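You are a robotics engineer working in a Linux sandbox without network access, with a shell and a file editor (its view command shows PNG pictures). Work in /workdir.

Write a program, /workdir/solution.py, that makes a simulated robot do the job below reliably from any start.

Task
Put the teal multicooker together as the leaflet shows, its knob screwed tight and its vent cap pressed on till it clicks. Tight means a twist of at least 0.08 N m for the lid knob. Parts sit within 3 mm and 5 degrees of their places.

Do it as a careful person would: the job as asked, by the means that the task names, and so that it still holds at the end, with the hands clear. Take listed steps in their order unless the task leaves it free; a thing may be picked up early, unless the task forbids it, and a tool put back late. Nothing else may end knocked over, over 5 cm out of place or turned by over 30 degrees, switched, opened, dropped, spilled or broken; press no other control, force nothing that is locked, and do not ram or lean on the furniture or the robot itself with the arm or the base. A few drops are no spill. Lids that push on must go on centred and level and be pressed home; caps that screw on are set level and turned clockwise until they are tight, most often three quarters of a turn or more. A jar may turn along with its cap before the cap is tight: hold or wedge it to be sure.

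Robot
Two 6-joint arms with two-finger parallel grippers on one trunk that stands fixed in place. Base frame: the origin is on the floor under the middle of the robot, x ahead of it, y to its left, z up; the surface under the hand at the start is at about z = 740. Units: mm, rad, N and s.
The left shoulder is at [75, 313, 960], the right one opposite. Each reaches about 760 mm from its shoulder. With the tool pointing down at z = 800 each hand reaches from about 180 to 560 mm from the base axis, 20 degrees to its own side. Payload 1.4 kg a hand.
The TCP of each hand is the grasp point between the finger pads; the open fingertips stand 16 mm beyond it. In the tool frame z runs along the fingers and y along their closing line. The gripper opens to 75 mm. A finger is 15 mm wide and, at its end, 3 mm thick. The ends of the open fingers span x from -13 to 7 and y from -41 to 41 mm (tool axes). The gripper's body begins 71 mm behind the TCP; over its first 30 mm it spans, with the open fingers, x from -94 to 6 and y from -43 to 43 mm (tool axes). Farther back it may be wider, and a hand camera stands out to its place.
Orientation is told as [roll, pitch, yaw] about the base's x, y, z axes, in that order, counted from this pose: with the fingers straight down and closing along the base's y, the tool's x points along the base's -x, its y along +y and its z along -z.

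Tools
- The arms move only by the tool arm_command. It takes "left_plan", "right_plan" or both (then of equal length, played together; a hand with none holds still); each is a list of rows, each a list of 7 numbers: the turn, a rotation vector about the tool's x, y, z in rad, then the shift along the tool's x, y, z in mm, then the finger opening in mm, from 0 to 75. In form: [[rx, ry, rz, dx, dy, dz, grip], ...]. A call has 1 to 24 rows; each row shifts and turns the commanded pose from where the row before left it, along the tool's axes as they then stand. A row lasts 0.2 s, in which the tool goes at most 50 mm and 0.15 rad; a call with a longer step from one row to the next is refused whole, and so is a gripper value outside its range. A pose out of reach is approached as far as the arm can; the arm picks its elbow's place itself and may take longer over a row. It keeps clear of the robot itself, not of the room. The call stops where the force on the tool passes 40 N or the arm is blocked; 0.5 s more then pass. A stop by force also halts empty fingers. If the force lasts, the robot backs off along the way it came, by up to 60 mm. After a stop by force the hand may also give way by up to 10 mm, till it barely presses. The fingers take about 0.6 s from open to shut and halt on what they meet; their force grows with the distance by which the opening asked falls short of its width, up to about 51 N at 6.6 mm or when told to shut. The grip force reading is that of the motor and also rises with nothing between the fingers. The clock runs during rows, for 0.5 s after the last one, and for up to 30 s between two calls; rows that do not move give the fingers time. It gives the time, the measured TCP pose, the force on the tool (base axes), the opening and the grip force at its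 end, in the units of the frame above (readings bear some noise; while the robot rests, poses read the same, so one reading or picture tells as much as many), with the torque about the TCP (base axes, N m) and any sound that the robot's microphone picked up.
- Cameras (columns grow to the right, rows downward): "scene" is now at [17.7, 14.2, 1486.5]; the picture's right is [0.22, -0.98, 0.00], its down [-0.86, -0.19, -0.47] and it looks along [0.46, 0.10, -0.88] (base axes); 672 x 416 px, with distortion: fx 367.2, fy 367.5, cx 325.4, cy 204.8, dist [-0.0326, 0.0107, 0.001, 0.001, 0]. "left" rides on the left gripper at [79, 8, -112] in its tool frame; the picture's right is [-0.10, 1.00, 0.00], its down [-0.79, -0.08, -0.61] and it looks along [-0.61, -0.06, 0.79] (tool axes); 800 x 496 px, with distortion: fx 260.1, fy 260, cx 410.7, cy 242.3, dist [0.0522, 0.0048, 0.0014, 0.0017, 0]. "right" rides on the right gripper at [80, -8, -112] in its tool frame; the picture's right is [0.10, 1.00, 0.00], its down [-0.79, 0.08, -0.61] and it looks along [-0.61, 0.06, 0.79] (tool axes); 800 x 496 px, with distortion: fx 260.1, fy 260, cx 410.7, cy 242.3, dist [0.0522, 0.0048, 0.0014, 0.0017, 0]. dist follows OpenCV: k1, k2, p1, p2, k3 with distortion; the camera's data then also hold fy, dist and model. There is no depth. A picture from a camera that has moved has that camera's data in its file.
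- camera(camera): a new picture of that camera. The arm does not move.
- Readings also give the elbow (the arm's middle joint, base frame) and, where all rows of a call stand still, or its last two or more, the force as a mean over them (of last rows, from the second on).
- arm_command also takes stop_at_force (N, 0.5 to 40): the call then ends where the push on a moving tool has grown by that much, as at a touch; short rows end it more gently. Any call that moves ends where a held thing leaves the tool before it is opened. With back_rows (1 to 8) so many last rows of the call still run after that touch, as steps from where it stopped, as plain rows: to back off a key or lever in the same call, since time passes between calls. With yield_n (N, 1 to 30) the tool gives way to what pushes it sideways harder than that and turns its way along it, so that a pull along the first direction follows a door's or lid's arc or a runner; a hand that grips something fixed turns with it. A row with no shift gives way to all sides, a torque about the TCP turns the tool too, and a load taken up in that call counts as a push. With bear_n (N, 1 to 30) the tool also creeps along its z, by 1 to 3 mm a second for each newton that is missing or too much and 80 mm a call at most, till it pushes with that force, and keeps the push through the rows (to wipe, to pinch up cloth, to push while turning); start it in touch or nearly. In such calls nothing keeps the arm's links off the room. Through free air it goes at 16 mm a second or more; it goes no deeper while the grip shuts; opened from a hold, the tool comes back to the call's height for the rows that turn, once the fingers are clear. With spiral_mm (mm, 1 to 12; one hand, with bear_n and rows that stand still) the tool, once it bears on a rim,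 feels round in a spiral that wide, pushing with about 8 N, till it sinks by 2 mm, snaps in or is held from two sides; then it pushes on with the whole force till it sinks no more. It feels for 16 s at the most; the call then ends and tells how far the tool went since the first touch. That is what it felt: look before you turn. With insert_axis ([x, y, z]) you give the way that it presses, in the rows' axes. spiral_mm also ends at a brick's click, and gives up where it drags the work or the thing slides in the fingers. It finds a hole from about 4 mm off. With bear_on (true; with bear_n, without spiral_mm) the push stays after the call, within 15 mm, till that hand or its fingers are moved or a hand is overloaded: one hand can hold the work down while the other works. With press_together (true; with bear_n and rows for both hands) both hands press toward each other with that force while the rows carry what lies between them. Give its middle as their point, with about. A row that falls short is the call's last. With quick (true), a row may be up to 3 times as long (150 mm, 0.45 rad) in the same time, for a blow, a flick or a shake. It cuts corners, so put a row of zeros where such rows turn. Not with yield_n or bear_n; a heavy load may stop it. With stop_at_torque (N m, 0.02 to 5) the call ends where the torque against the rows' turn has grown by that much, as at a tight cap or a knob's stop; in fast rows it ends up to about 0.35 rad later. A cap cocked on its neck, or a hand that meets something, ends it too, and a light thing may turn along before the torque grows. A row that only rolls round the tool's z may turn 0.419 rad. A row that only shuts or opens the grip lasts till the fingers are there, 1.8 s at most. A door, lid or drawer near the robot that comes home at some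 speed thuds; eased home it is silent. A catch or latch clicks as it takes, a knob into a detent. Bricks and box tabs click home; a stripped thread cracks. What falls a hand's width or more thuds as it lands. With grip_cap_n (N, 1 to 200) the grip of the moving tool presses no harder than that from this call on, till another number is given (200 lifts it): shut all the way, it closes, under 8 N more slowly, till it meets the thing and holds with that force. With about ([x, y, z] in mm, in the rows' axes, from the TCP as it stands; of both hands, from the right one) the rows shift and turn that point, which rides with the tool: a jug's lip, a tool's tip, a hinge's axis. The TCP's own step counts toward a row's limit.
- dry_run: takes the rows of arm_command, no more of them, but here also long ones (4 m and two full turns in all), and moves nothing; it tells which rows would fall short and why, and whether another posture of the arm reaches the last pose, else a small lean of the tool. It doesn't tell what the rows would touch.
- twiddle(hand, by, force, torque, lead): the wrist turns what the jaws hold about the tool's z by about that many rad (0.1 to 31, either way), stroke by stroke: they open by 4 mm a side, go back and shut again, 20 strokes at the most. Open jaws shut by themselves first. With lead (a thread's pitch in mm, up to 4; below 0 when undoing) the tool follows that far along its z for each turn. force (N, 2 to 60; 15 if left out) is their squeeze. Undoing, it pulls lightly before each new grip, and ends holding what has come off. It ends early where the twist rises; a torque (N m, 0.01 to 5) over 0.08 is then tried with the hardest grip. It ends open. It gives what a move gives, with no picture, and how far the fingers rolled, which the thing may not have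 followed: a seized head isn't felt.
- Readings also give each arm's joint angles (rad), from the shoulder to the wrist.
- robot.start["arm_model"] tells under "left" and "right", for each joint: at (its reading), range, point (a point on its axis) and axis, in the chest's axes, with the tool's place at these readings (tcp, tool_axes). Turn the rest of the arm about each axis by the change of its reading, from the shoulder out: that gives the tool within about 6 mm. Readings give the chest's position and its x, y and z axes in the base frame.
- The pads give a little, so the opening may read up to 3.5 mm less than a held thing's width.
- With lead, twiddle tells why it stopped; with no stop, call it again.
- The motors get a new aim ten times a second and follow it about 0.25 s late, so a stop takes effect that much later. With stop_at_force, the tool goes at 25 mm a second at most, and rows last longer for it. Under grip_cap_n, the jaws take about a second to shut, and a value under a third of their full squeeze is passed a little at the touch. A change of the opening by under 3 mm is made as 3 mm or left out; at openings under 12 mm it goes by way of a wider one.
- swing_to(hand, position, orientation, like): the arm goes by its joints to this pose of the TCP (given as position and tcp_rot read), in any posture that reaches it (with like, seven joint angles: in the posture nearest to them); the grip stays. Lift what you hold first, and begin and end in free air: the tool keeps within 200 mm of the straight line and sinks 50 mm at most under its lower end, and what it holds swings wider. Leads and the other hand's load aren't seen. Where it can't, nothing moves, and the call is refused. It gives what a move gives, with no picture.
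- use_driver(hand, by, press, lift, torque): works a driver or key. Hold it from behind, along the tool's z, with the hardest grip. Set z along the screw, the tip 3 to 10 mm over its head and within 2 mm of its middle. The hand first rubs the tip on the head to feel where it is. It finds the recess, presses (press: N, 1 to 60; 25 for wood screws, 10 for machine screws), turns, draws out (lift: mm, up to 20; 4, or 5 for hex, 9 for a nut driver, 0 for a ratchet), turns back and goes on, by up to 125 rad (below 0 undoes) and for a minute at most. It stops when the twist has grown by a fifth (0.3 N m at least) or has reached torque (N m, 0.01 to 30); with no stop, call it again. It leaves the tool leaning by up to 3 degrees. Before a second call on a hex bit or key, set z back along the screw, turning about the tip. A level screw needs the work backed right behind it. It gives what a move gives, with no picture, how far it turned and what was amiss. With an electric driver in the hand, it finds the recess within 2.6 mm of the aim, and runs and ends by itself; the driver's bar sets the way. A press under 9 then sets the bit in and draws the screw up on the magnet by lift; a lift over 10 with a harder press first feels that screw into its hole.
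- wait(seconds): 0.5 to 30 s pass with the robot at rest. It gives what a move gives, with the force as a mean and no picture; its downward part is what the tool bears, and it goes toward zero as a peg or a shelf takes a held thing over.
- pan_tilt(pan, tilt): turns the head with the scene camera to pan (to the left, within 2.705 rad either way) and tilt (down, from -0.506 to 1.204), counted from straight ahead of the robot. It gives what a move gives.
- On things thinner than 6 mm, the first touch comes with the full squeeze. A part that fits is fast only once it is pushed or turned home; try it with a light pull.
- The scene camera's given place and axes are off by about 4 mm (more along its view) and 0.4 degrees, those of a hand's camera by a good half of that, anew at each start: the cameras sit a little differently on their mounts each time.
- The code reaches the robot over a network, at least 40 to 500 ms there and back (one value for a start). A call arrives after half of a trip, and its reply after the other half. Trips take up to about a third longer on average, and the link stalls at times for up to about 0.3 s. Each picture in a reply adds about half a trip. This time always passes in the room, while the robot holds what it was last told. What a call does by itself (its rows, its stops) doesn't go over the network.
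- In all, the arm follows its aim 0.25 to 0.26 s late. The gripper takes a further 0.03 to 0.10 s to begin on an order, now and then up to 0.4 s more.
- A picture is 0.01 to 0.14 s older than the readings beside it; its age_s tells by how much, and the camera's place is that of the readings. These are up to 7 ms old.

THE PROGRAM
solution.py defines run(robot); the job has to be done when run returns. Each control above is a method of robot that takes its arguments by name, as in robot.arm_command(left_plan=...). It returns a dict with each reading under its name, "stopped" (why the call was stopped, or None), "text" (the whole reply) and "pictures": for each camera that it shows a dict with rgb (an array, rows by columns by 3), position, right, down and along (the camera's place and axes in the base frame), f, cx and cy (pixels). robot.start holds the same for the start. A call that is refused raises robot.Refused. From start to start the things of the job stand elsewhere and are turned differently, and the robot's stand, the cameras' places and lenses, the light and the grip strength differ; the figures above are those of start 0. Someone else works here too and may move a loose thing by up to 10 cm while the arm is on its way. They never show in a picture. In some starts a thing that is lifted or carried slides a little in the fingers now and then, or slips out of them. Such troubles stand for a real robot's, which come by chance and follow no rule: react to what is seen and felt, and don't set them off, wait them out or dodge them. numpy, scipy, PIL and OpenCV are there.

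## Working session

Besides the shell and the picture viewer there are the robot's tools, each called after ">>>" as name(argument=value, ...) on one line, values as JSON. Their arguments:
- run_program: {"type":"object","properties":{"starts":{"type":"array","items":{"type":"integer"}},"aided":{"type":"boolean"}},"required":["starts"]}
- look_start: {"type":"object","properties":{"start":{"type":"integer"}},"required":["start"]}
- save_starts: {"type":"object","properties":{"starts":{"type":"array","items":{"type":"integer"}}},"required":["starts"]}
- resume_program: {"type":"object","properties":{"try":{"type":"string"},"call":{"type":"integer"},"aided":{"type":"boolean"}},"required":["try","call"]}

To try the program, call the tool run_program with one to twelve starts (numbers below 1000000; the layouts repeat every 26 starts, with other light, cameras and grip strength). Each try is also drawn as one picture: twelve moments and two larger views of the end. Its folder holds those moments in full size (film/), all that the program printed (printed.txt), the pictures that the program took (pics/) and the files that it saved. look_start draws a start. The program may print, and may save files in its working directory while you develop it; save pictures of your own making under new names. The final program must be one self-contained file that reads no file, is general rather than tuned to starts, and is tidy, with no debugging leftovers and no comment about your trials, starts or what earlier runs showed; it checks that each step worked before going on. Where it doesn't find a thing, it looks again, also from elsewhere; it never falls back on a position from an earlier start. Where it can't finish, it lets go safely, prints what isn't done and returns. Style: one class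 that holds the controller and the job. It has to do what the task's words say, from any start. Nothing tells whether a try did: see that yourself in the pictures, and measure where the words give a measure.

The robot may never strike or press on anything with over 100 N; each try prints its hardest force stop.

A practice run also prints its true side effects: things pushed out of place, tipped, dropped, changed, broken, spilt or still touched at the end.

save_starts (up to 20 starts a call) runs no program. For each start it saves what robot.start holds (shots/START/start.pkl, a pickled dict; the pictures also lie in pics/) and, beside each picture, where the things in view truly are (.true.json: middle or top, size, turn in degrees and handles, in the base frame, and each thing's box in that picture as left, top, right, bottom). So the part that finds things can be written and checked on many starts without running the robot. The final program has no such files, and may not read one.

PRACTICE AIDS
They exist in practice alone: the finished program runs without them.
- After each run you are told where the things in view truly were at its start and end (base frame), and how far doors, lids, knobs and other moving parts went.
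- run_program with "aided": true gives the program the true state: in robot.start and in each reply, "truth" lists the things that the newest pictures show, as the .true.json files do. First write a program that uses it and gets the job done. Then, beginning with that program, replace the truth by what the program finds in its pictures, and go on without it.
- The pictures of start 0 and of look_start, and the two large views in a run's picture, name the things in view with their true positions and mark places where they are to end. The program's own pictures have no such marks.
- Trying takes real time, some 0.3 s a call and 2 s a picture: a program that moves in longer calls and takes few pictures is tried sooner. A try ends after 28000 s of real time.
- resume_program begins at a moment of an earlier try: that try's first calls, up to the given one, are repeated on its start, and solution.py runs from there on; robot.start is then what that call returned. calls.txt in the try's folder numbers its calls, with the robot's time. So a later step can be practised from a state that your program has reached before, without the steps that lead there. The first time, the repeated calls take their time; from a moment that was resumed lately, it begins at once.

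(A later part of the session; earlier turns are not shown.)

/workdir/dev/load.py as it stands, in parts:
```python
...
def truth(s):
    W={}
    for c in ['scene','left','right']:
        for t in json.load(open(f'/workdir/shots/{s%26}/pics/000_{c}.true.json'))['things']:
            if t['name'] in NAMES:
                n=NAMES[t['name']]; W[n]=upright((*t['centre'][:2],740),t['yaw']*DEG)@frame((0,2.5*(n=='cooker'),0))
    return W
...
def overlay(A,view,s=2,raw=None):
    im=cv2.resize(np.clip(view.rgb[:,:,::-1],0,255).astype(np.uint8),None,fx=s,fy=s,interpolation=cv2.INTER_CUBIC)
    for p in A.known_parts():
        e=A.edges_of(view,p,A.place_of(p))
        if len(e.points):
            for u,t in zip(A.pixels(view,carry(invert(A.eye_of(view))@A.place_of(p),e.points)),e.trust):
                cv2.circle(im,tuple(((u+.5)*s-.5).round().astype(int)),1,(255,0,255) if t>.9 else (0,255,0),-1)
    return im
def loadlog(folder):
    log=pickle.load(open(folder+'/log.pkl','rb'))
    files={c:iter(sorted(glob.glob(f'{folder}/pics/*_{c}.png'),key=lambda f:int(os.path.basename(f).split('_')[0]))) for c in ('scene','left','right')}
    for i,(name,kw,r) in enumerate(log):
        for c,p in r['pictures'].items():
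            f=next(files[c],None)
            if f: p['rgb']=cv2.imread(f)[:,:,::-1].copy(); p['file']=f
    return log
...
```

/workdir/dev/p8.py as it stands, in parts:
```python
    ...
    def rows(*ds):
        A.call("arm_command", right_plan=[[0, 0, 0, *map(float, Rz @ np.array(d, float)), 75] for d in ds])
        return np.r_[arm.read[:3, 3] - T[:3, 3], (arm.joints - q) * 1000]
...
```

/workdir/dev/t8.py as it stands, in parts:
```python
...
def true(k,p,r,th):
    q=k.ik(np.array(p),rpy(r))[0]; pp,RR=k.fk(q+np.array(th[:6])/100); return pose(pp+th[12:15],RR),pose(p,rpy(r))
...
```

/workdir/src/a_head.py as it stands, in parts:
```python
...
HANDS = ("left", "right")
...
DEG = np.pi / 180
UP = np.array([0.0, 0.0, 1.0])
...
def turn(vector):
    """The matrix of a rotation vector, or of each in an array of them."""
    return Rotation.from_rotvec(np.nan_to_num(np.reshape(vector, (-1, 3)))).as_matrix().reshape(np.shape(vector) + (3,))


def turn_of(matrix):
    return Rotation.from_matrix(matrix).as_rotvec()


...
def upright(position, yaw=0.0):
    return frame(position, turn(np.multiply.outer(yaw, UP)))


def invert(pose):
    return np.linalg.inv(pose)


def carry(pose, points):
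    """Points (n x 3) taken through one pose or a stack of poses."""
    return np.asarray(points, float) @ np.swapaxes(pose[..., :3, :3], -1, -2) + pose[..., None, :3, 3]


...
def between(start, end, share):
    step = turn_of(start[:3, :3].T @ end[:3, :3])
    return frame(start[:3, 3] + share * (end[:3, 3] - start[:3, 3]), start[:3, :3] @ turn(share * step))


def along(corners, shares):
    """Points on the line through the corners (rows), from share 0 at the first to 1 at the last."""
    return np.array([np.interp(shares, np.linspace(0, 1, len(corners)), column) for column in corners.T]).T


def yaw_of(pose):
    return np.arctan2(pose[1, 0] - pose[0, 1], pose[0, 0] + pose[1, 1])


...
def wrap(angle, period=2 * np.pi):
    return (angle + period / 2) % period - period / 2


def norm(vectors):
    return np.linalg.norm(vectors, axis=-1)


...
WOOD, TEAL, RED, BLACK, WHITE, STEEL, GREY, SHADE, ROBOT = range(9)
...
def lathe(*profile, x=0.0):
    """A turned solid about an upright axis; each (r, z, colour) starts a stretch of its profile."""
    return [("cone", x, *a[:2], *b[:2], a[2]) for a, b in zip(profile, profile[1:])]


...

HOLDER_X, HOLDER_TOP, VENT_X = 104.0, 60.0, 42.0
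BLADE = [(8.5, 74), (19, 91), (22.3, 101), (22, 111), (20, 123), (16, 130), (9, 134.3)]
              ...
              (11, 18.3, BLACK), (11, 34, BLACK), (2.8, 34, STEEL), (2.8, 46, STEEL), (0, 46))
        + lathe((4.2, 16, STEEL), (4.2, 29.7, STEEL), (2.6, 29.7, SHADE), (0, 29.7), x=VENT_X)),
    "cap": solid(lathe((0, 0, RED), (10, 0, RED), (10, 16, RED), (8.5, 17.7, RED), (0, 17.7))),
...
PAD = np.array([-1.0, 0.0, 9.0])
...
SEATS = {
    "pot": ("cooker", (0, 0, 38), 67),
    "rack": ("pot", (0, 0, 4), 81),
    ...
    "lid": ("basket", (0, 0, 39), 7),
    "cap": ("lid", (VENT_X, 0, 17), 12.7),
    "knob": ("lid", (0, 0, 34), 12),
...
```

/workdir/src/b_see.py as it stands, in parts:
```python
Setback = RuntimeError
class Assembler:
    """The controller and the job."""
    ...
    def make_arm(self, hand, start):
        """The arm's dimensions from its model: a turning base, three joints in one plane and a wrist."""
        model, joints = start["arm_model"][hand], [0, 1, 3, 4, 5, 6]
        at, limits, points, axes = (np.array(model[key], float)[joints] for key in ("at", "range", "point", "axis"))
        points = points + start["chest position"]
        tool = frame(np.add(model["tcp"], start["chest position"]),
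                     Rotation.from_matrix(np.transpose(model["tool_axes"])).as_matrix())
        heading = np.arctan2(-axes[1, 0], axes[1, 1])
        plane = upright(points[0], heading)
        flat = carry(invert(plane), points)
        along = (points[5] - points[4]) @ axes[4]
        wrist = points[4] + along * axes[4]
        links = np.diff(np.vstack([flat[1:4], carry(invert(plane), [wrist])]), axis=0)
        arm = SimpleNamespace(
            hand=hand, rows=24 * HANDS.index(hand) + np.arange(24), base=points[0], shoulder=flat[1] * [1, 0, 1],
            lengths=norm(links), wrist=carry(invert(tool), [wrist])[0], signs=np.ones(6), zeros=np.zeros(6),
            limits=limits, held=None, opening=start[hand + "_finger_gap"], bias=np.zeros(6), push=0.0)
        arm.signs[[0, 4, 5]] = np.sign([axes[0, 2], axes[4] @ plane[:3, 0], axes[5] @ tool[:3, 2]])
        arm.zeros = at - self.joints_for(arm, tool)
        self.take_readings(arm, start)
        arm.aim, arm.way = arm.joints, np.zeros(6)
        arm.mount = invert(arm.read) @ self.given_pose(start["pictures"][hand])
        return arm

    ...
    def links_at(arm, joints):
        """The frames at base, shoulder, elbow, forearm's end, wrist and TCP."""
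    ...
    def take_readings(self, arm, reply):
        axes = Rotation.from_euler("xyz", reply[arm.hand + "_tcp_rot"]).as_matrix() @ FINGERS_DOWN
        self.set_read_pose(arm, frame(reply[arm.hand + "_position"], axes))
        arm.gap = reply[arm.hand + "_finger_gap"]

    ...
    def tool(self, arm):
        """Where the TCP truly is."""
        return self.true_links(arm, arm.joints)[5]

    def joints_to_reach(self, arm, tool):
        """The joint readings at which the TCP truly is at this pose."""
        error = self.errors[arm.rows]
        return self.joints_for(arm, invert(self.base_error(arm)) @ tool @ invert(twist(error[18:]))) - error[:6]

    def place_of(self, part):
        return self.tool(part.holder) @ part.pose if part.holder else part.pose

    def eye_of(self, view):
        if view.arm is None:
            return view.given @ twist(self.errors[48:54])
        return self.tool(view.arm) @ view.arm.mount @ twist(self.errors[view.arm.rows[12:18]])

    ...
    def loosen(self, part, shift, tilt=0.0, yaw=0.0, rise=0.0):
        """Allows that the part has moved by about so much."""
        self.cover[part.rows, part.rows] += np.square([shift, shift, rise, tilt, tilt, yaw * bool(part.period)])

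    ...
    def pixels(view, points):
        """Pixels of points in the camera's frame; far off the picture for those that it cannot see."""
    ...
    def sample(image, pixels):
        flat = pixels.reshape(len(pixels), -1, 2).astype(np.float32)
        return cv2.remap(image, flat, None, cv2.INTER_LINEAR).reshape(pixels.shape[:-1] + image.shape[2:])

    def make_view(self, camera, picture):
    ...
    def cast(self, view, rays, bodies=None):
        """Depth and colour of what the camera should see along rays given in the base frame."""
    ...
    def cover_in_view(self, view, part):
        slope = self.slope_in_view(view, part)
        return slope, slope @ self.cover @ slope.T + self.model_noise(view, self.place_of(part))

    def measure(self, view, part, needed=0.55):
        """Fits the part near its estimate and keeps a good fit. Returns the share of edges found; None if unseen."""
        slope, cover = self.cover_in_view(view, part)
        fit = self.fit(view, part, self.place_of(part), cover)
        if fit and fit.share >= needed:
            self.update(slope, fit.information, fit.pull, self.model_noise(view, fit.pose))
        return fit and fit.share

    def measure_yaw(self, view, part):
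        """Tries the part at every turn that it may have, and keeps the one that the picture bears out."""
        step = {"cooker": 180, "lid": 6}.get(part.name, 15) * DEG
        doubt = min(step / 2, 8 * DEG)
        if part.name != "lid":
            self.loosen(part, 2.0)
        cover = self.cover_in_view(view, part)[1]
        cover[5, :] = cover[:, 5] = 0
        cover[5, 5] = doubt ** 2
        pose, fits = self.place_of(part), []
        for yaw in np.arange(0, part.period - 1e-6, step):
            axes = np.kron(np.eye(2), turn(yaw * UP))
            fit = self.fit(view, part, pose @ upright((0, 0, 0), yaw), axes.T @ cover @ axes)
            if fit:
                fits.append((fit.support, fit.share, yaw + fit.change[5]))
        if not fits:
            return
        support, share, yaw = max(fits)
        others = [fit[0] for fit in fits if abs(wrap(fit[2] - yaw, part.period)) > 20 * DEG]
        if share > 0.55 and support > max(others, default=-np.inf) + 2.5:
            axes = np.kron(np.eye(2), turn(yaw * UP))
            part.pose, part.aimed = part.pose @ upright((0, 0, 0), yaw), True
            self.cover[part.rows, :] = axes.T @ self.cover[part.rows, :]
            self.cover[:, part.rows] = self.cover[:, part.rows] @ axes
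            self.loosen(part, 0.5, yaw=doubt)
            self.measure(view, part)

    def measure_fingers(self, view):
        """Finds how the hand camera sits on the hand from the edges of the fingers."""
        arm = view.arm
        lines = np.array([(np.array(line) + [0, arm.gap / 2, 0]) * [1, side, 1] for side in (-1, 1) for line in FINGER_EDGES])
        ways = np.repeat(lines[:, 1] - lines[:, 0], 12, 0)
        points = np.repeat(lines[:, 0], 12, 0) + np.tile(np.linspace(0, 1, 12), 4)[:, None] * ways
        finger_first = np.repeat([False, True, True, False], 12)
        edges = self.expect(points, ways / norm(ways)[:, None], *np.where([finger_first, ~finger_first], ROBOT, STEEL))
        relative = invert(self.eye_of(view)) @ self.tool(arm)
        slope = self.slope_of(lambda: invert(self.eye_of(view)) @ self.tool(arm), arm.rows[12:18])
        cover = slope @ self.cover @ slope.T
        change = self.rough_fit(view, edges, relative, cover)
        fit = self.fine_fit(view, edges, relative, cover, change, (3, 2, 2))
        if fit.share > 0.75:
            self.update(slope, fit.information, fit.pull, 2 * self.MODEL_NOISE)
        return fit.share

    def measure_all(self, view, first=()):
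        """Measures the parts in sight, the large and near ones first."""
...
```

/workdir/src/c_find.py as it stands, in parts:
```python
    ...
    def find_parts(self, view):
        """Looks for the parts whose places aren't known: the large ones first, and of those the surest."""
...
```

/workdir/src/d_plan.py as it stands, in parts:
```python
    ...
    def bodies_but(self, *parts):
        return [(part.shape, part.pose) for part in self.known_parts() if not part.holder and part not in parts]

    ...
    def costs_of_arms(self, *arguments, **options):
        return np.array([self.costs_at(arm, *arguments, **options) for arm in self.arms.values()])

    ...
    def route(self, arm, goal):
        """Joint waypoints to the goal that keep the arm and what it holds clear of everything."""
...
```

View /workdir/v.png

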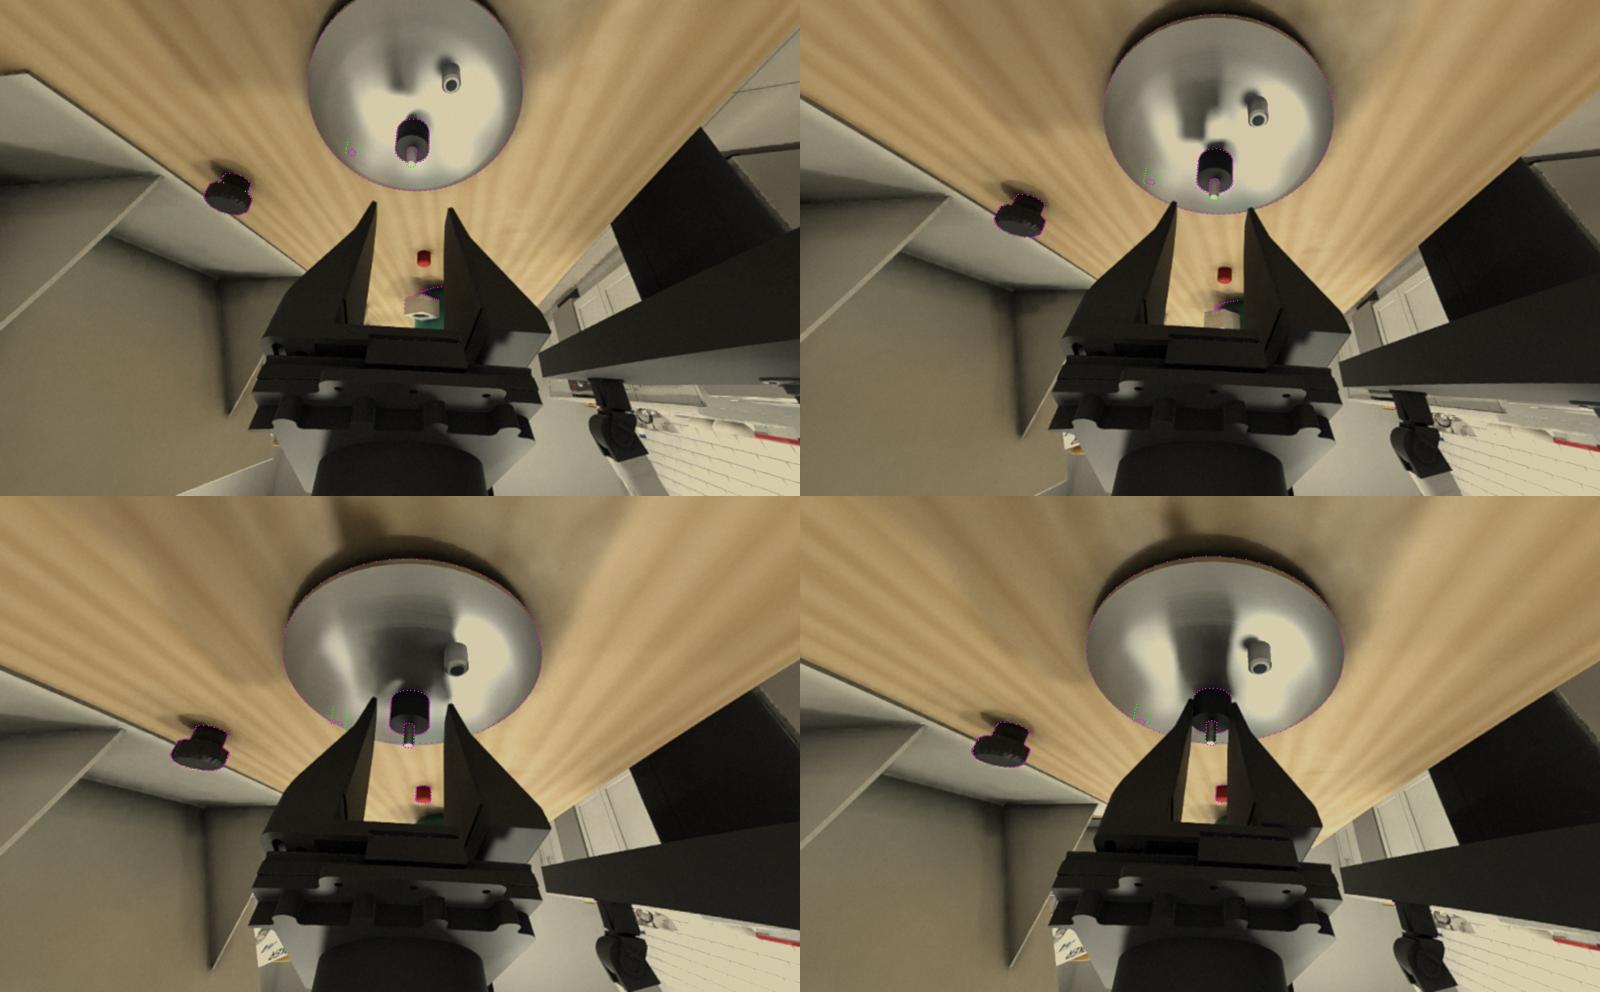

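```bash
cd /workdir && cat > dev/t11.py <<'EOF'
exec(open('/workdir/dev/load.py').read())
log=loadlog('/workdir/runs/011_start6')
A=Assembler(SimpleNamespace(start=log[0][2]))
for h in HANDS: A.measure_fingers(A.make_view(h,log[0][2]['pictures'][h]))
for i,(n,kw,r) in enumerate(log[:94]):
    if n!='camera':
        for a in A.arms.values(): A.take_readings(a,r)
    elif kw['camera']=='scene':
        v=A.make_view('scene',r['pictures']['scene']); A.find_parts(v)
    elif i<20 or i>90:
        v=A.make_view(kw['camera'],r['pictures'][kw['camera']]); print(i,A.measure_all(v,['lid']))
part=A.parts['lid']; view=v
cover = A.cover_in_view(view, part)[1]; cover[5,:]=cover[:,5]=0; cover[5,5]=(3*DEG)**2
pose=A.place_of(part)
print(yaw_of(pose)/DEG, yaw_of(truth(6)['lid'])/DEG)
for yaw in np.arange(0,360,6)*DEG:
    axes = np.kron(np.eye(2), turn(yaw * UP))
    fit=A.fit(view,part,pose@upright((0,0,0),yaw),axes.T@cover@axes)
    print('%d:%.1f/%.2f'%(round(yaw/DEG),fit.support,fit.share),end=' ')
part.pose=upright(pose[:3,3],yaw_of(truth(6)['lid']))
cv2.imwrite('v.png',overlay(A,view,6)[200:1400,1800:3300])
EOF
python3 dev/t11.py
```

```text
6 {'pot': np.float64(0.7677701823607536), 'cooker': np.float64(0.494554163928081), 'basket': np.float64(0.6024143348657068), 'paddle': np.float64(0.6931566624462665), 'cup': np.float64(0.9261428569467091), 'lid': None, 'rack': None}
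8 {'pot': np.float64(0.6398872369425406), 'cooker': None, 'basket': np.float64(0.5508715303064484), 'paddle': np.float64(0.6884539734626657), 'cup': np.float64(0.973839228164768), 'rack': None, 'lid': None}
10 {'pot': np.float64(0.5989010157805255), 'cooker': None, 'basket': np.float64(0.4842225999025699), 'paddle': np.float64(0.7670559556089271), 'cup': np.float64(0.8861720732854854), 'rack': None, 'lid': None}
12 {'pot': np.float64(0.6185353494625967), 'cooker': None, 'basket': np.float64(0.5334362061367917), 'paddle': np.float64(0.7967218134604657), 'cup': None, 'rack': None, 'lid': None}
14 {'pot': np.float64(0.2508672465962667), 'cooker': None, 'basket': np.float64(0.35881037838193025), 'paddle': np.float64(0.7483933621517372), 'cup': None, 'rack': None, 'lid': None}
16 {'cooker': np.float64(0.4141902047278952), 'pot': np.float64(0.0024157472847951694), 'basket': np.float64(0.7059025879864704), 'paddle': None, 'rack': np.float64(0.07141252939798567), 'lid': np.float64(0.6319746260913396), 'cup': np.float64(0.4831820339714264)}
18 {'cooker': np.float64(0.4423674162453312), 'pot': np.float64(0.012234211501631575), 'basket': np.float64(0.7138859520423351), 'paddle': None, 'rack': np.float64(0.1266877846069144), 'lid': np.float64(0.5709587797719047), 'cup': np.float64(0.5164466466535133)}
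91 {'lid': np.float64(0.8408576504487832), 'cooker': np.float64(0.7407609444806368), 'rack': np.float64(0.030815148256881746), 'paddle': None, 'pot': None, 'basket': None, 'knob': np.float64(0.9709165442578002)}
93 {'lid': np.float64(0.8229940979011303), 'cooker': np.float64(0.7510497873689386), 'rack': np.float64(0.04921087278661983), 'paddle': None, 'pot': None, 'basket': None, 'knob': np.float64(0.9887470788763977)}
0.01922651052711014 -128.0
0:55.5/0.83 6:55.6/0.83 12:55.0/0.83 18:55.9/0.83 24:55.9/0.84 30:59.1/0.87 36:60.8/0.89 42:58.2/0.86 48:59.3/0.87 54:55.6/0.84 60:55.1/0.84 66:53.3/0.82 72:55.3/0.84 78:55.0/0.84 84:55.3/0.84 90:55.1/0.83 96:54.3/0.83 102:55.3/0.84 108:56.9/0.85 114:58.4/0.86 120:60.0/0.88 126:60.3/0.87 132:56.3/0.84 138:56.6/0.84 144:56.3/0.83 150:55.1/0.83 156:56.5/0.83 162:54.5/0.82 168:55.9/0.83 174:55.8/0.83 180:56.5/0.84 186:55.8/0.83 192:53.7/0.82 198:54.3/0.82 204:54.3/0.82 210:54.2/0.82 216:54.3/0.82 222:54.4/0.82 228:59.4/0.85 234:58.3/0.85 240:59.2/0.85 246:56.4/0.83 252:56.8/0.84 258:55.9/0.83 264:56.2/0.83 270:56.3/0.83 276:54.6/0.82 282:56.6/0.84 288:54.7/0.82 294:55.2/0.83 300:55.6/0.83 306:55.7/0.83 312:56.9/0.84 318:54.8/0.82 324:56.3/0.83 330:55.1/0.83 336:57.1/0.84 342:55.2/0.83 348:55.0/0.83 354:55.3/0.83 
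```

View /workdir/v.png

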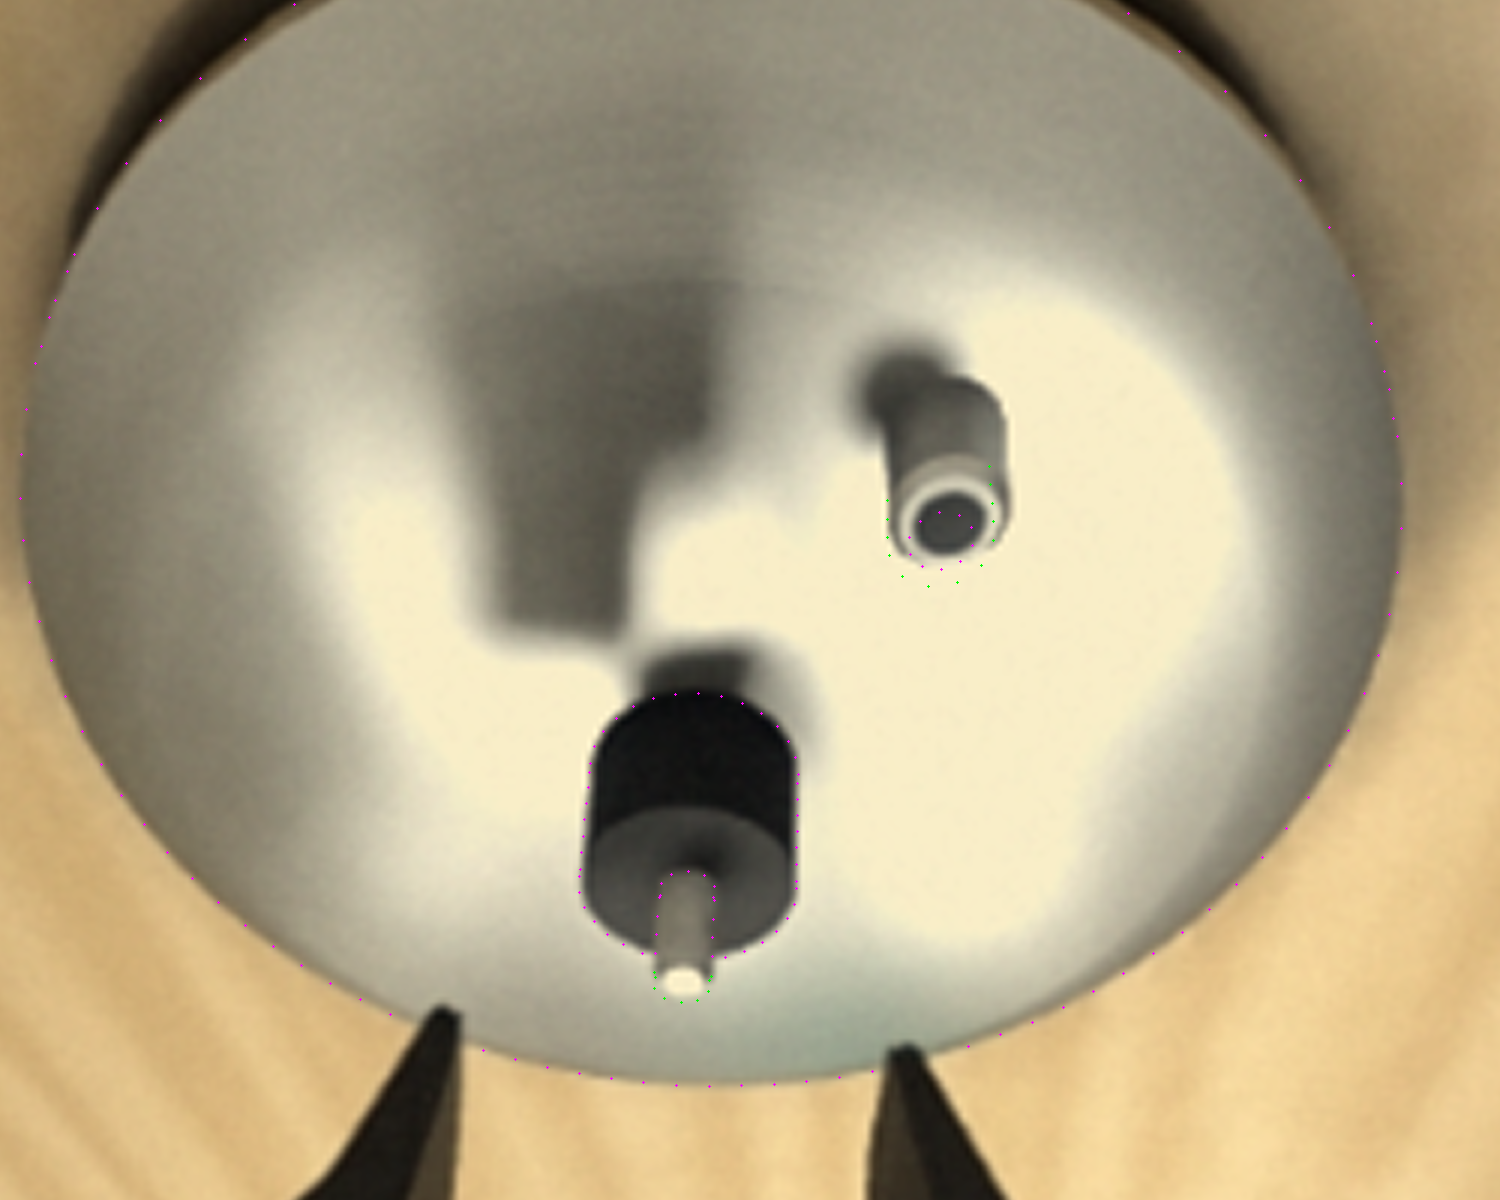

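```bash
cd /workdir && cat dev/g.json | cut -c1-1500; echo; cat > dev/t11.py <<'EOF'
exec(open('/workdir/dev/load.py').read())
log=loadlog('/workdir/runs/011_start6')
A=Assembler(SimpleNamespace(start=log[0][2]))
for h in HANDS: A.measure_fingers(A.make_view(h,log[0][2]['pictures'][h]))
rays=[];crops=[]
for i,(n,kw,r) in enumerate(log[:101]):
    if n!='camera':
        for a in A.arms.values(): A.take_readings(a,r)
    elif kw['camera']=='scene':
        v=A.make_view('scene',r['pictures']['scene']); A.find_parts(v)
    elif i<9 or i>90:
        v=A.make_view(kw['camera'],r['pictures'][kw['camera']]); A.measure_all(v,['lid'])
        if i>90:
            P=upright(A.parts['lid'].pose[:3,3],-128*DEG); rel=invert(A.eye_of(v))@P
            u=A.pixels(v,carry(rel,[[42,0,29]]))[0]; x,y=u.round().astype(int)
            g=v.rgb.mean(-1); 
            out=[]
            for (cx,cz,sg,r0,r1) in ((42,29,1,1.5,3.5),(0,46,-1,1.2,3.5)):
                G=np.stack(np.meshgrid(np.arange(-3,3,.1),np.arange(-3,3,.1),[0]),-1).reshape(-1,3)+[cx,0,cz]
                a=np.arange(16)*np.pi/8; c=np.c_[np.cos(a),np.sin(a),0*a]
                f=lambda r: A.sample(g,A.pixels(v,carry(rel,G[:,None]+r*c))).mean(1)
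                s=sg*(f(r1)-f(r0)); b=G[s.argmax()]; e=invert(rel)[:3,3]; out.append((e,(b-e)/norm(b-e)))
                print(i,b,(b-e)/norm(b-e)*100,s.max())
            rays.append(out)
for k in range(2):
    M=sum(np.eye(3)-np.outer(o[k][1],o[k][1]) for o in rays); b=sum((np.eye(3)-np.outer(o[k][1],o[k][1]))@o[k][0] for o in rays)
    print(np.linalg.solve(M,b))
EOF
python3 dev/t11.py; grep -i -A3 '"steel lid"' shots/6/pics/000_scene.true.json | cut -c1-600 | head; python3 -c "
import json
for t in json.load(open('/workdir/shots/6/pics/000_scene.true.json'))['things']: print(t)"
```

```text
{"ck_R": 79.83016734797654, "ck_ch": 102.02218810241926, "ck_r2": 77.07604596124948, "ck_ri": 66.76951512257038, "ck_fl": 38.43495323747461, "ck_H": 105, "sq_x0": -124.82190965027215, "sq_w": 20.802800752259287, "sq_z0": 30.76448619446775, "sq_z1": 59.768085967169156, "sq_hx": -104.30797100046806, "sq_h": 15.736186347018878, "ro_x1": 124.89159615381723, "ro_w": 20.883326843294995, "ro_z0": 30.477624071840964, "ro_z1": 59.39899700110934, "ro_hx": 104.1366877428982, "ro_r": 13.666461201226243, "pn_w": 27.48174115808656, "pn_y": -84.59566153141301, "pn_z0": 22.4541593773342, "pn_z1": 61.66119303210728, "po_R": 65.4443146360704, "po_ri": 62.07694593209525, "po_H": 85, "po_fl": 3, "po_rb": 64.43771156298273, "po_zb": 1.096876023621014, "ra_R": 57.097907801936344, "ra_z": 11.685723246297274, "ra_z0": 6, "ra_pr": 7.618604539422532, "ra_H": 49.00005132755875, "ba_R": 67.09730849354894, "ba_ri": 62.475379838979954, "ba_H": 46, "ba_z": 17.88973136952067, "ba_r0": 54.61607756355581, "ba_r1": 57, "ba_zi": 19, "ba_fl": 3, "li_R": 69.0691663488889, "li_z": 9.782284299735315, "li_zc": 18.3317905043559, "li_br": 10.889217683825212, "li_bz": 33.87826784152899, "li_sr": 2.3674373331785192, "li_H":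 45.99908815021437, "li_px": 41.60544574937295, "li_pr": 3.5370603526118556, "li_pz": 29.711339562273864, "li_pz0": 12.996527969827147, "ca_R": 9.873858013912118, "ca_H": 17.30484314486372, "ca_ch": 15.571112596395139, "kn_R": 16.743320989597393, "kn_z": 15.963722574074055, "kn_r": 10.965989858065827,

91 [43.   0.3 29. ] [-40.2 -31.2 -86.1] 127.27058
91 [ 0.7  0.4 46. ] [-63.1 -29.6 -71.8] 43.49893
93 [43.1 -0.1 29. ] [-45.7 -38.4 -80.2] 129.37907
93 [ 0.1  0.2 46. ] [-69.7 -35.  -62.6] 63.630646
96 [42.3 -0.6 29. ] [-57.2 -46.9 -67.2] 103.20435
96 [ 0.2 -0.1 46. ] [-79.9 -39.8 -45. ] 72.1192
100 [42.7 -0.2 29. ] [-55.9 -47.1 -68.2] 124.427475
100 [ 0.1 -0.1 46. ] [-79.1 -40.3 -46. ] 79.303375
[44.   0.8 30.8]
[ 1.2  0.5 46.6]
{"time_s": 0.0, "things": [{"name": "mini multicooker", "centre": [396.0, 50.0, 792.0], "size": [250.0, 165.0, 105.0], "yaw": -58.0, "tilt": 0, "foot_top_z": [740.0, 845.0], "box": [270, 189, 352, 252]}, {"name": "inner pot", "centre": [310.0, 351.0, 782.0], "size": [131.0, 131.0, 85.0], "yaw": -176.0, "tilt": 0, "foot_top_z": [740.0, 825.0], "box": [175, 218, 232, 273]}, {"name": "steam rack", "centre": [538.0, -189.0, 765.0], "size": [115.0, 115.0, 50.0], "yaw": -101.0, "tilt": 0, "foot_top_z": [740.0, 790.0], "box": [370, 178, 404, 207]}, {"name": "steamer basket", "centre": [557.0, 305.0, 
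{'name': 'mini multicooker', 'centre': [396.0, 50.0, 792.0], 'size': [250.0, 165.0, 105.0], 'yaw': -58.0, 'tilt': 0, 'foot_top_z': [740.0, 845.0], 'box': [270, 189, 352, 252]}
{'name': 'inner pot', 'centre': [310.0, 351.0, 782.0], 'size': [131.0, 131.0, 85.0], 'yaw': -176.0, 'tilt': 0, 'foot_top_z': [740.0, 825.0], 'box': [175, 218, 232, 273]}
{'name': 'steam rack', 'centre': [538.0, -189.0, 765.0], 'size': [115.0, 115.0, 50.0], 'yaw': -101.0, 'tilt': 0, 'foot_top_z': [740.0, 790.0], 'box': [370, 178, 404, 207]}
{'name': 'steamer basket', 'centre': [557.0, 305.0, 763.0], 'size': [134.0, 134.0, 46.0], 'yaw': 92.0, 'tilt': 0, 'foot_top_z': [740.0, 786.0], 'box': [219, 161, 261, 199]}
{'name': 'steel lid', 'centre': [410.0, -375.0, 763.0], 'size': [138.0, 138.0, 46.0], 'yaw': -128.0, 'tilt': 0, 'foot_top_z': [740.0, 786.0], 'box': [428, 212, 473, 250]}
{'name': 'drip cup', 'centre': [428.0, 472.0, 766.0], 'size': [30.0, 30.0, 52.0], 'yaw': -67.0, 'tilt': 0, 'foot_top_z': [740.0, 792.0], 'box': [172, 202, 189, 220]}
{'name': 'rice paddle', 'centre': [613.0, 99.0, 807.0], 'size': [26.0, 45.0, 135.0], 'yaw': 126.0, 'tilt': 0, 'foot_top_z': [740.0, 875.0], 'box': [297, 145, 307, 176]}
{'name': 'vent cap', 'centre': [432.0, -159.0, 749.0], 'size': [20.0, 20.0, 18.0], 'yaw': 140.0, 'tilt': 0, 'foot_top_z': [740.0, 758.0], 'box': [376, 216, 384, 224]}
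{'name': 'lid knob', 'centre': [591.0, -329.0, 755.0], 'size': [34.0, 34.0, 30.0], 'yaw': 128.0, 'tilt': 0, 'foot_top_z': [740.0, 770.0]}
{'name': 'rice cooker cord', 'centre': [604.0, 688.0, 922.0], 'corners': [[532.0, 669.0, 920.0], [532.0, 669.0, 920.0], [677.0, 730.0, 940.0], [672.0, 732.0, 935.0]], 'top_z': 940.0}
```

```bash
cd /workdir && python3 - <<'EOF'
import re
def sub(f,a,b,n=1):
    s=open(f).read(); assert a in s,(f,a); open(f,'w').write(s.replace(a,b,n))
H='src/a_head.py'
sub(H,"HOLDER_X, HOLDER_TOP, VENT_X = 104.0, 60.0, 42.0","HOLDER_X, HOLDER_TOP, VENT_X, VENT_TOP = 104.0, 60.0, 42.0, 28.5")
sub(H,"lathe((4.2, 16, STEEL), (4.2, 29.7, STEEL), (2.6, 29.7, SHADE), (0, 29.7), x=VENT_X)","lathe((4.3, 15, GREY), (4.3, VENT_TOP - 1, STEEL), (2.7, VENT_TOP, BLACK), (0, VENT_TOP), x=VENT_X)")
sub(H,'"pot": ("cooker", (0, 0, 38), 67)','"pot": ("cooker", (0, 0, 39.5), 65.5)')
sub(H,'(VENT_X, 0, 17), 12.7)','(VENT_X, 0, 17), 11.5)')
B='src/b_see.py'
s=open(B).read()
a=s.index("    def measure_yaw"); b=s.index("    def measure_fingers")
s=s[:a]+'''    def measure_yaw(self, view, part):
        """Scores every turn that the part may have, and keeps the one that the picture clearly bears out."""
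        scores, yaws = self.vent_scores(view, part) if part.name == "lid" else self.outline_scores(view, part)
        yaw = yaws[scores.argmax()]
        if scores.max() > scores[np.abs(wrap(yaws - yaw, part.period)) > 20 * DEG].max(initial=0) + 1:
            self.turn_estimate(part, yaw)
            self.loosen(part, 0.5, yaw=(2 if part.name == "lid" else 8) * DEG)
            self.measure(view, part)
            part.aimed = True

    def turn_estimate(self, part, yaw):
        axes = np.kron(np.eye(2), turn(yaw * UP))
        part.pose = part.pose @ upright((0, 0, 0), yaw)
        self.cover[part.rows, :] = axes.T @ self.cover[part.rows, :]
        self.cover[:, part.rows] = self.cover[:, part.rows] @ axes

    def vent_scores(self, view, lid):
        """For each turn of the lid, how well the dark mouth of the vent pipe shows where it would be."""
        yaws, around = np.arange(360) * DEG, np.arange(8) * 45 * DEG
        spots = [(VENT_X + out + r * np.cos(angle), r * np.sin(angle), VENT_TOP)
                 for out in (-1.6, -0.8, 0, 0.8, 1.6) for r in (1.2, 3.5) for angle in around]
        relative = invert(self.eye_of(view)) @ self.place_of(lid) @ upright((0, 0, 0), yaws)
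        light = self.sample(view.rgb.mean(-1), self.pixels(view, carry(relative, spots))).reshape(360, -1, 2, 8)
        mouth, lip = light[:, :, 0], light[:, :, 1]
        contrast = np.sort((lip - mouth) / (lip + mouth + 20), -1)
        return contrast[..., :3].mean(-1).max(1) / 0.05, yaws

    def outline_scores(self, view, part):
        """For each turn of the part, how many of its edges the picture shows."""
        self.loosen(part, 2.0)
        cover = self.cover_in_view(view, part)[1]
        cover[5, :] = cover[:, 5] = 0
        cover[5, 5] = (8 * DEG) ** 2
        pose, found = self.place_of(part), [(0.0, 0.0)]
        for yaw in np.arange(0, part.period - 1e-6, (180 if part.name == "cooker" else 15) * DEG):
            axes = np.kron(np.eye(2), turn(yaw * UP))
            fit = self.fit(view, part, pose @ upright((0, 0, 0), yaw), axes.T @ cover @ axes)
            if fit:
                found.append((fit.support / 2.5, yaw + fit.change[5]))
        return np.array(found).T

'''+s[b:]
s=s.replace("arm.aim, arm.way = arm.joints, np.zeros(6)","arm.aim = arm.joints")
open(B,'w').write(s)
EOF
cat > dev/t11.py <<'EOF'
exec(open('/workdir/dev/load.py').read())
log=loadlog('/workdir/runs/011_start6')
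A=Assembler(SimpleNamespace(start=log[0][2]))
for h in HANDS: A.measure_fingers(A.make_view(h,log[0][2]['pictures'][h]))
for i,(n,kw,r) in enumerate(log[:101]):
    if n!='camera':
        for a in A.arms.values(): A.take_readings(a,r)
    elif kw['camera']=='scene':
        v=A.make_view('scene',r['pictures']['scene']); A.find_parts(v)
    elif i<9 or i>90:
        v=A.make_view(kw['camera'],r['pictures'][kw['camera']]); sh=A.measure_all(v,['lid'])
        if i>90:
            lid=A.parts['lid']; s,y=A.vent_scores(v,lid); b=y[s.argmax()]
            print(i,sh['lid'],s.max(),s[np.abs(wrap(y-b))>.35].max(),wrap(b+yaw_of(lid.pose))/DEG)
            if i==91: A.measure_yaw(v,lid)
            print(yaw_of(lid.pose)/DEG)
a=A.arms['left']; print(a.limits-a.zeros[:,None])
t=time.time(); A.costs_of_arms(lid,lid.pose,50,A.bodies_but(lid)); print(time.time()-t)
EOF
python3 dev/t11.py
```

```text
91 0.8318454154239205 8.745203 1.099056 -128.39024710531254
-128.23717106332916
93 0.8637061789424803 8.533878 5.0834937 -128.29561177536632
-128.29561177536632
96 0.7550773989569808 8.08561 0.5857929 -129.28315194448365
-128.28315194448362
100 0.7768581100108255 7.761474 0.8072874 -128.29028514212587
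-128.29028514212587
[[-2.6  3. ]
 [-1.5  2.1]
 [-0.2  2.8]
 [-1.3  1.8]
 [-1.6  1.5]
 [-2.1  2.1]]
0.013078451156616211
```

```bash
cd /workdir && python3 - <<'EOF'
def sub(f,a,b,n=1):
    s=open(f).read(); assert a in s,(f,a); open(f,'w').write(s.replace(a,b,n))
B='src/b_see.py'
sub(B,'''        relative = invert(self.eye_of(view)) @ self.place_of(lid) @ upright((0, 0, 0), yaws)
        light = self.sample(view.rgb.mean(-1), self.pixels(view, carry(relative, spots))).reshape(360, -1, 2, 8)
        mouth, lip = light[:, :, 0], light[:, :, 1]
        contrast = np.sort((lip - mouth) / (lip + mouth + 20), -1)
        return contrast[..., :3].mean(-1).max(1) / 0.05, yaws
''','''        eye, places = self.eye_of(view), self.place_of(lid) @ upright((0, 0, 0), yaws)
        light = self.sample(view.rgb.mean(-1), self.pixels(view, carry(invert(eye) @ places, spots)))
        mouth, lip = np.moveaxis(light.reshape(360, -1, 2, 8), 2, 0)
        contrast = np.sort((lip - mouth) / (lip + mouth + 20), -1)[..., :2].mean(-1).max(1)
        rays = carry(places, [(VENT_X, 0, VENT_TOP)])[:, 0] - eye[:3, 3]
        return contrast / 0.07 * (self.cast(view, rays)[0] > norm(rays) - 6), yaws
''')
EOF
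python3 dev/t11.py | head -6
cat > src/e_move.py <<'EOF'

    # -------------------------------------------------------------- moving
    # arm.aim is the command in joint angles. It runs ahead of the readings by what the arm's push
    # needs, and by a bias that is learnt from each free move's miss.

    STIFFNESS = np.array([80e3, 80e3, 80e3, 10e3, 10e3, 10e3])
    PARKED = np.array([0.0, -0.35, 1.25, 1.1, np.pi / 2, 0.0])

    def call(self, control, **arguments):
        reply = getattr(self.robot, control)(**arguments)
        self.heard += reply["text"]
        for arm in self.arms.values():
            self.take_readings(arm, reply)
        return reply

    def command(self, arm, steps):
        """Runs rows of steps, and checks that the hand still has its part. False if they were cut short."""
        reply = self.call("arm_command", **{arm.hand + "_plan": [[*map(float, step), float(arm.opening)] for step in steps]})
        complete = not reply["stopped"] and "out of reach" not in reply["text"]
        if not complete:
            arm.aim, arm.bias = arm.joints, -self.yielding(arm, arm.joints)
        if arm.held and not arm.opening and (arm.gap < arm.width / 2 or "left the tool" in str(reply["stopped"])):
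            self.lose(arm)
        return complete

    def lose(self, arm):
        part, arm.push, arm.bias = arm.held, 0.0, np.zeros(6)
        part.pose = part.holder = arm.held = None
        raise Setback(f"the {part.name} slipped out of the fingers")

    def send(self, arm, aims, pace):
        """Leads the command through joint angles, at about so many mm a row. False if it was cut short."""
        corners = np.vstack([arm.aim, aims])
        fine = along(corners, np.linspace(0, 1, 12 * len(corners) - 11))
        steps = self.steps_between(arm, fine)
        gone = np.r_[0, np.cumsum(np.maximum(norm(steps[:, 3:]), 330 * norm(steps[:, :3])) + 1e-9)]
        time = np.linspace(0, 1, int(gone[-1] / pace) + 2)
        eased = time - 0.55 * np.sin(2 * np.pi * time) / (2 * np.pi)
        steps = self.steps_between(arm, along(fine, np.interp(eased * gone[-1], gone, np.linspace(0, 1, len(fine)))))
        arm.aim = corners[-1]
        return all(self.command(arm, steps[first:first + 24]) for first in range(0, len(steps), 24))

    def steps_between(self, arm, joints):
        poses = self.links_at(arm, joints)[:, 5]
        steps = invert(poses[:-1]) @ poses[1:]
        return np.c_[turn_of(steps[:, :3, :3]), steps[:, :3, 3]]

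    def working_point(self, arm):
        """The point of the tool's frame that has to be put exactly: the held part's foot, or the pads."""
        return arm.held.pose[:3, 3] if arm.held else PAD

    def yielding(self, arm, joints):
        """How far the joints give way to the arm's upward push at its working point."""
        nudged = joints[..., None, :] + 1e-3 * np.vstack([np.zeros(6), np.eye(6)])
        heights = carry(self.links_at(arm, nudged)[..., 5, :, :], [self.working_point(arm)])[..., 0, 2]
        return arm.push * (heights[..., 1:] - heights[..., :1]) / 1e-3 / self.STIFFNESS

    def drive(self, arm, path, pace=28.0, learn=True):
        """Moves through joint readings, allowing for friction and load."""
        path = np.atleast_2d(path)
        if not np.isfinite(path).all():
            raise Setback("a pose is out of reach")
        arrived = self.send(arm, path + arm.bias + self.yielding(arm, path), pace)
        if arrived and learn:
            arm.bias = arm.bias + 0.6 * np.clip(path[-1] - arm.joints, -0.04, 0.04)
        return arrived

    def slide(self, arm, tool, pace=12.0, learn=True):
        """Moves the TCP straight to a true pose."""
        start = self.tool(arm)
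        count = int(norm(tool[:3, 3] - start[:3, 3]) / 25 + norm(turn_of(start[:3, :3].T @ tool[:3, :3])) / 0.2) + 1
        poses = np.array([between(start, tool, (k + 1) / count) for k in range(count)])
        return self.drive(arm, self.joints_to_reach(arm, poses), pace, learn)

    def miss(self, arm, tool):
        """How far the working point lies from where it would be with the TCP at this pose."""
        point = [self.working_point(arm)]
        return (carry(self.tool(arm), point) - carry(tool, point))[0]

    def settle(self, arm, tool, within, tries=6):
        """Corrects the pose till the working point is within so many mm sideways."""
        for attempt in range(tries):
            miss = self.miss(arm, tool)
            twisted = norm(turn_of(self.tool(arm)[:3, :3].T @ tool[:3, :3]))
            if norm(miss[:2]) < within * (1 + 0.1 * attempt) and abs(miss[2]) < 1.0 + within and twisted < 0.02:
                return
            self.slide(arm, tool)

    def travel(self, arm, joints):
        if not np.isfinite(joints).all():
            raise Setback("a pose is out of reach")
        for other in self.arms.values():
            if other is not arm:
                self.park(other)
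        for _ in range(3):
            if self.drive(arm, self.route(arm, joints), 20.0 if arm.held else 28.0):
                return
        raise Setback(f"the {arm.hand} arm was stopped on its way")

    def park(self, arm):
        """Lifts the arm out of the way and out of the scene camera's sight."""
        if np.abs(arm.joints - self.PARKED).max() > 0.1:
            self.drive(arm, self.route(arm, self.PARKED) if self.bounds else self.PARKED)

    def set_fingers(self, arm, opening):
        arm.opening = opening
        self.command(arm, np.zeros((2, 6)))

    def look(self, camera, *wanted):
        """Takes a picture and measures the parts in it. view.shares tells how well each was seen."""
        view = self.make_view(camera, self.robot.camera(camera=camera)["pictures"][camera])
        if view.arm and not view.arm.held and np.trace(self.cover[np.ix_(*[view.arm.rows[12:15]] * 2)]) > 1.5:
            self.measure_fingers(view)
        view.shares = self.measure_all(view, [part.name for part in wanted])
        return view
EOF
```

```text
91 0.8318454154239205 6.211246 0.66019887 -128.39024710531254
-128.23717106332916
93 0.8637061789424803 6.018569 0.30714077 -128.29561177536632
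-128.29561177536632
96 0.7550773989569808 5.701207 0.115954384 -129.28315194448365
-128.28315194448362
```

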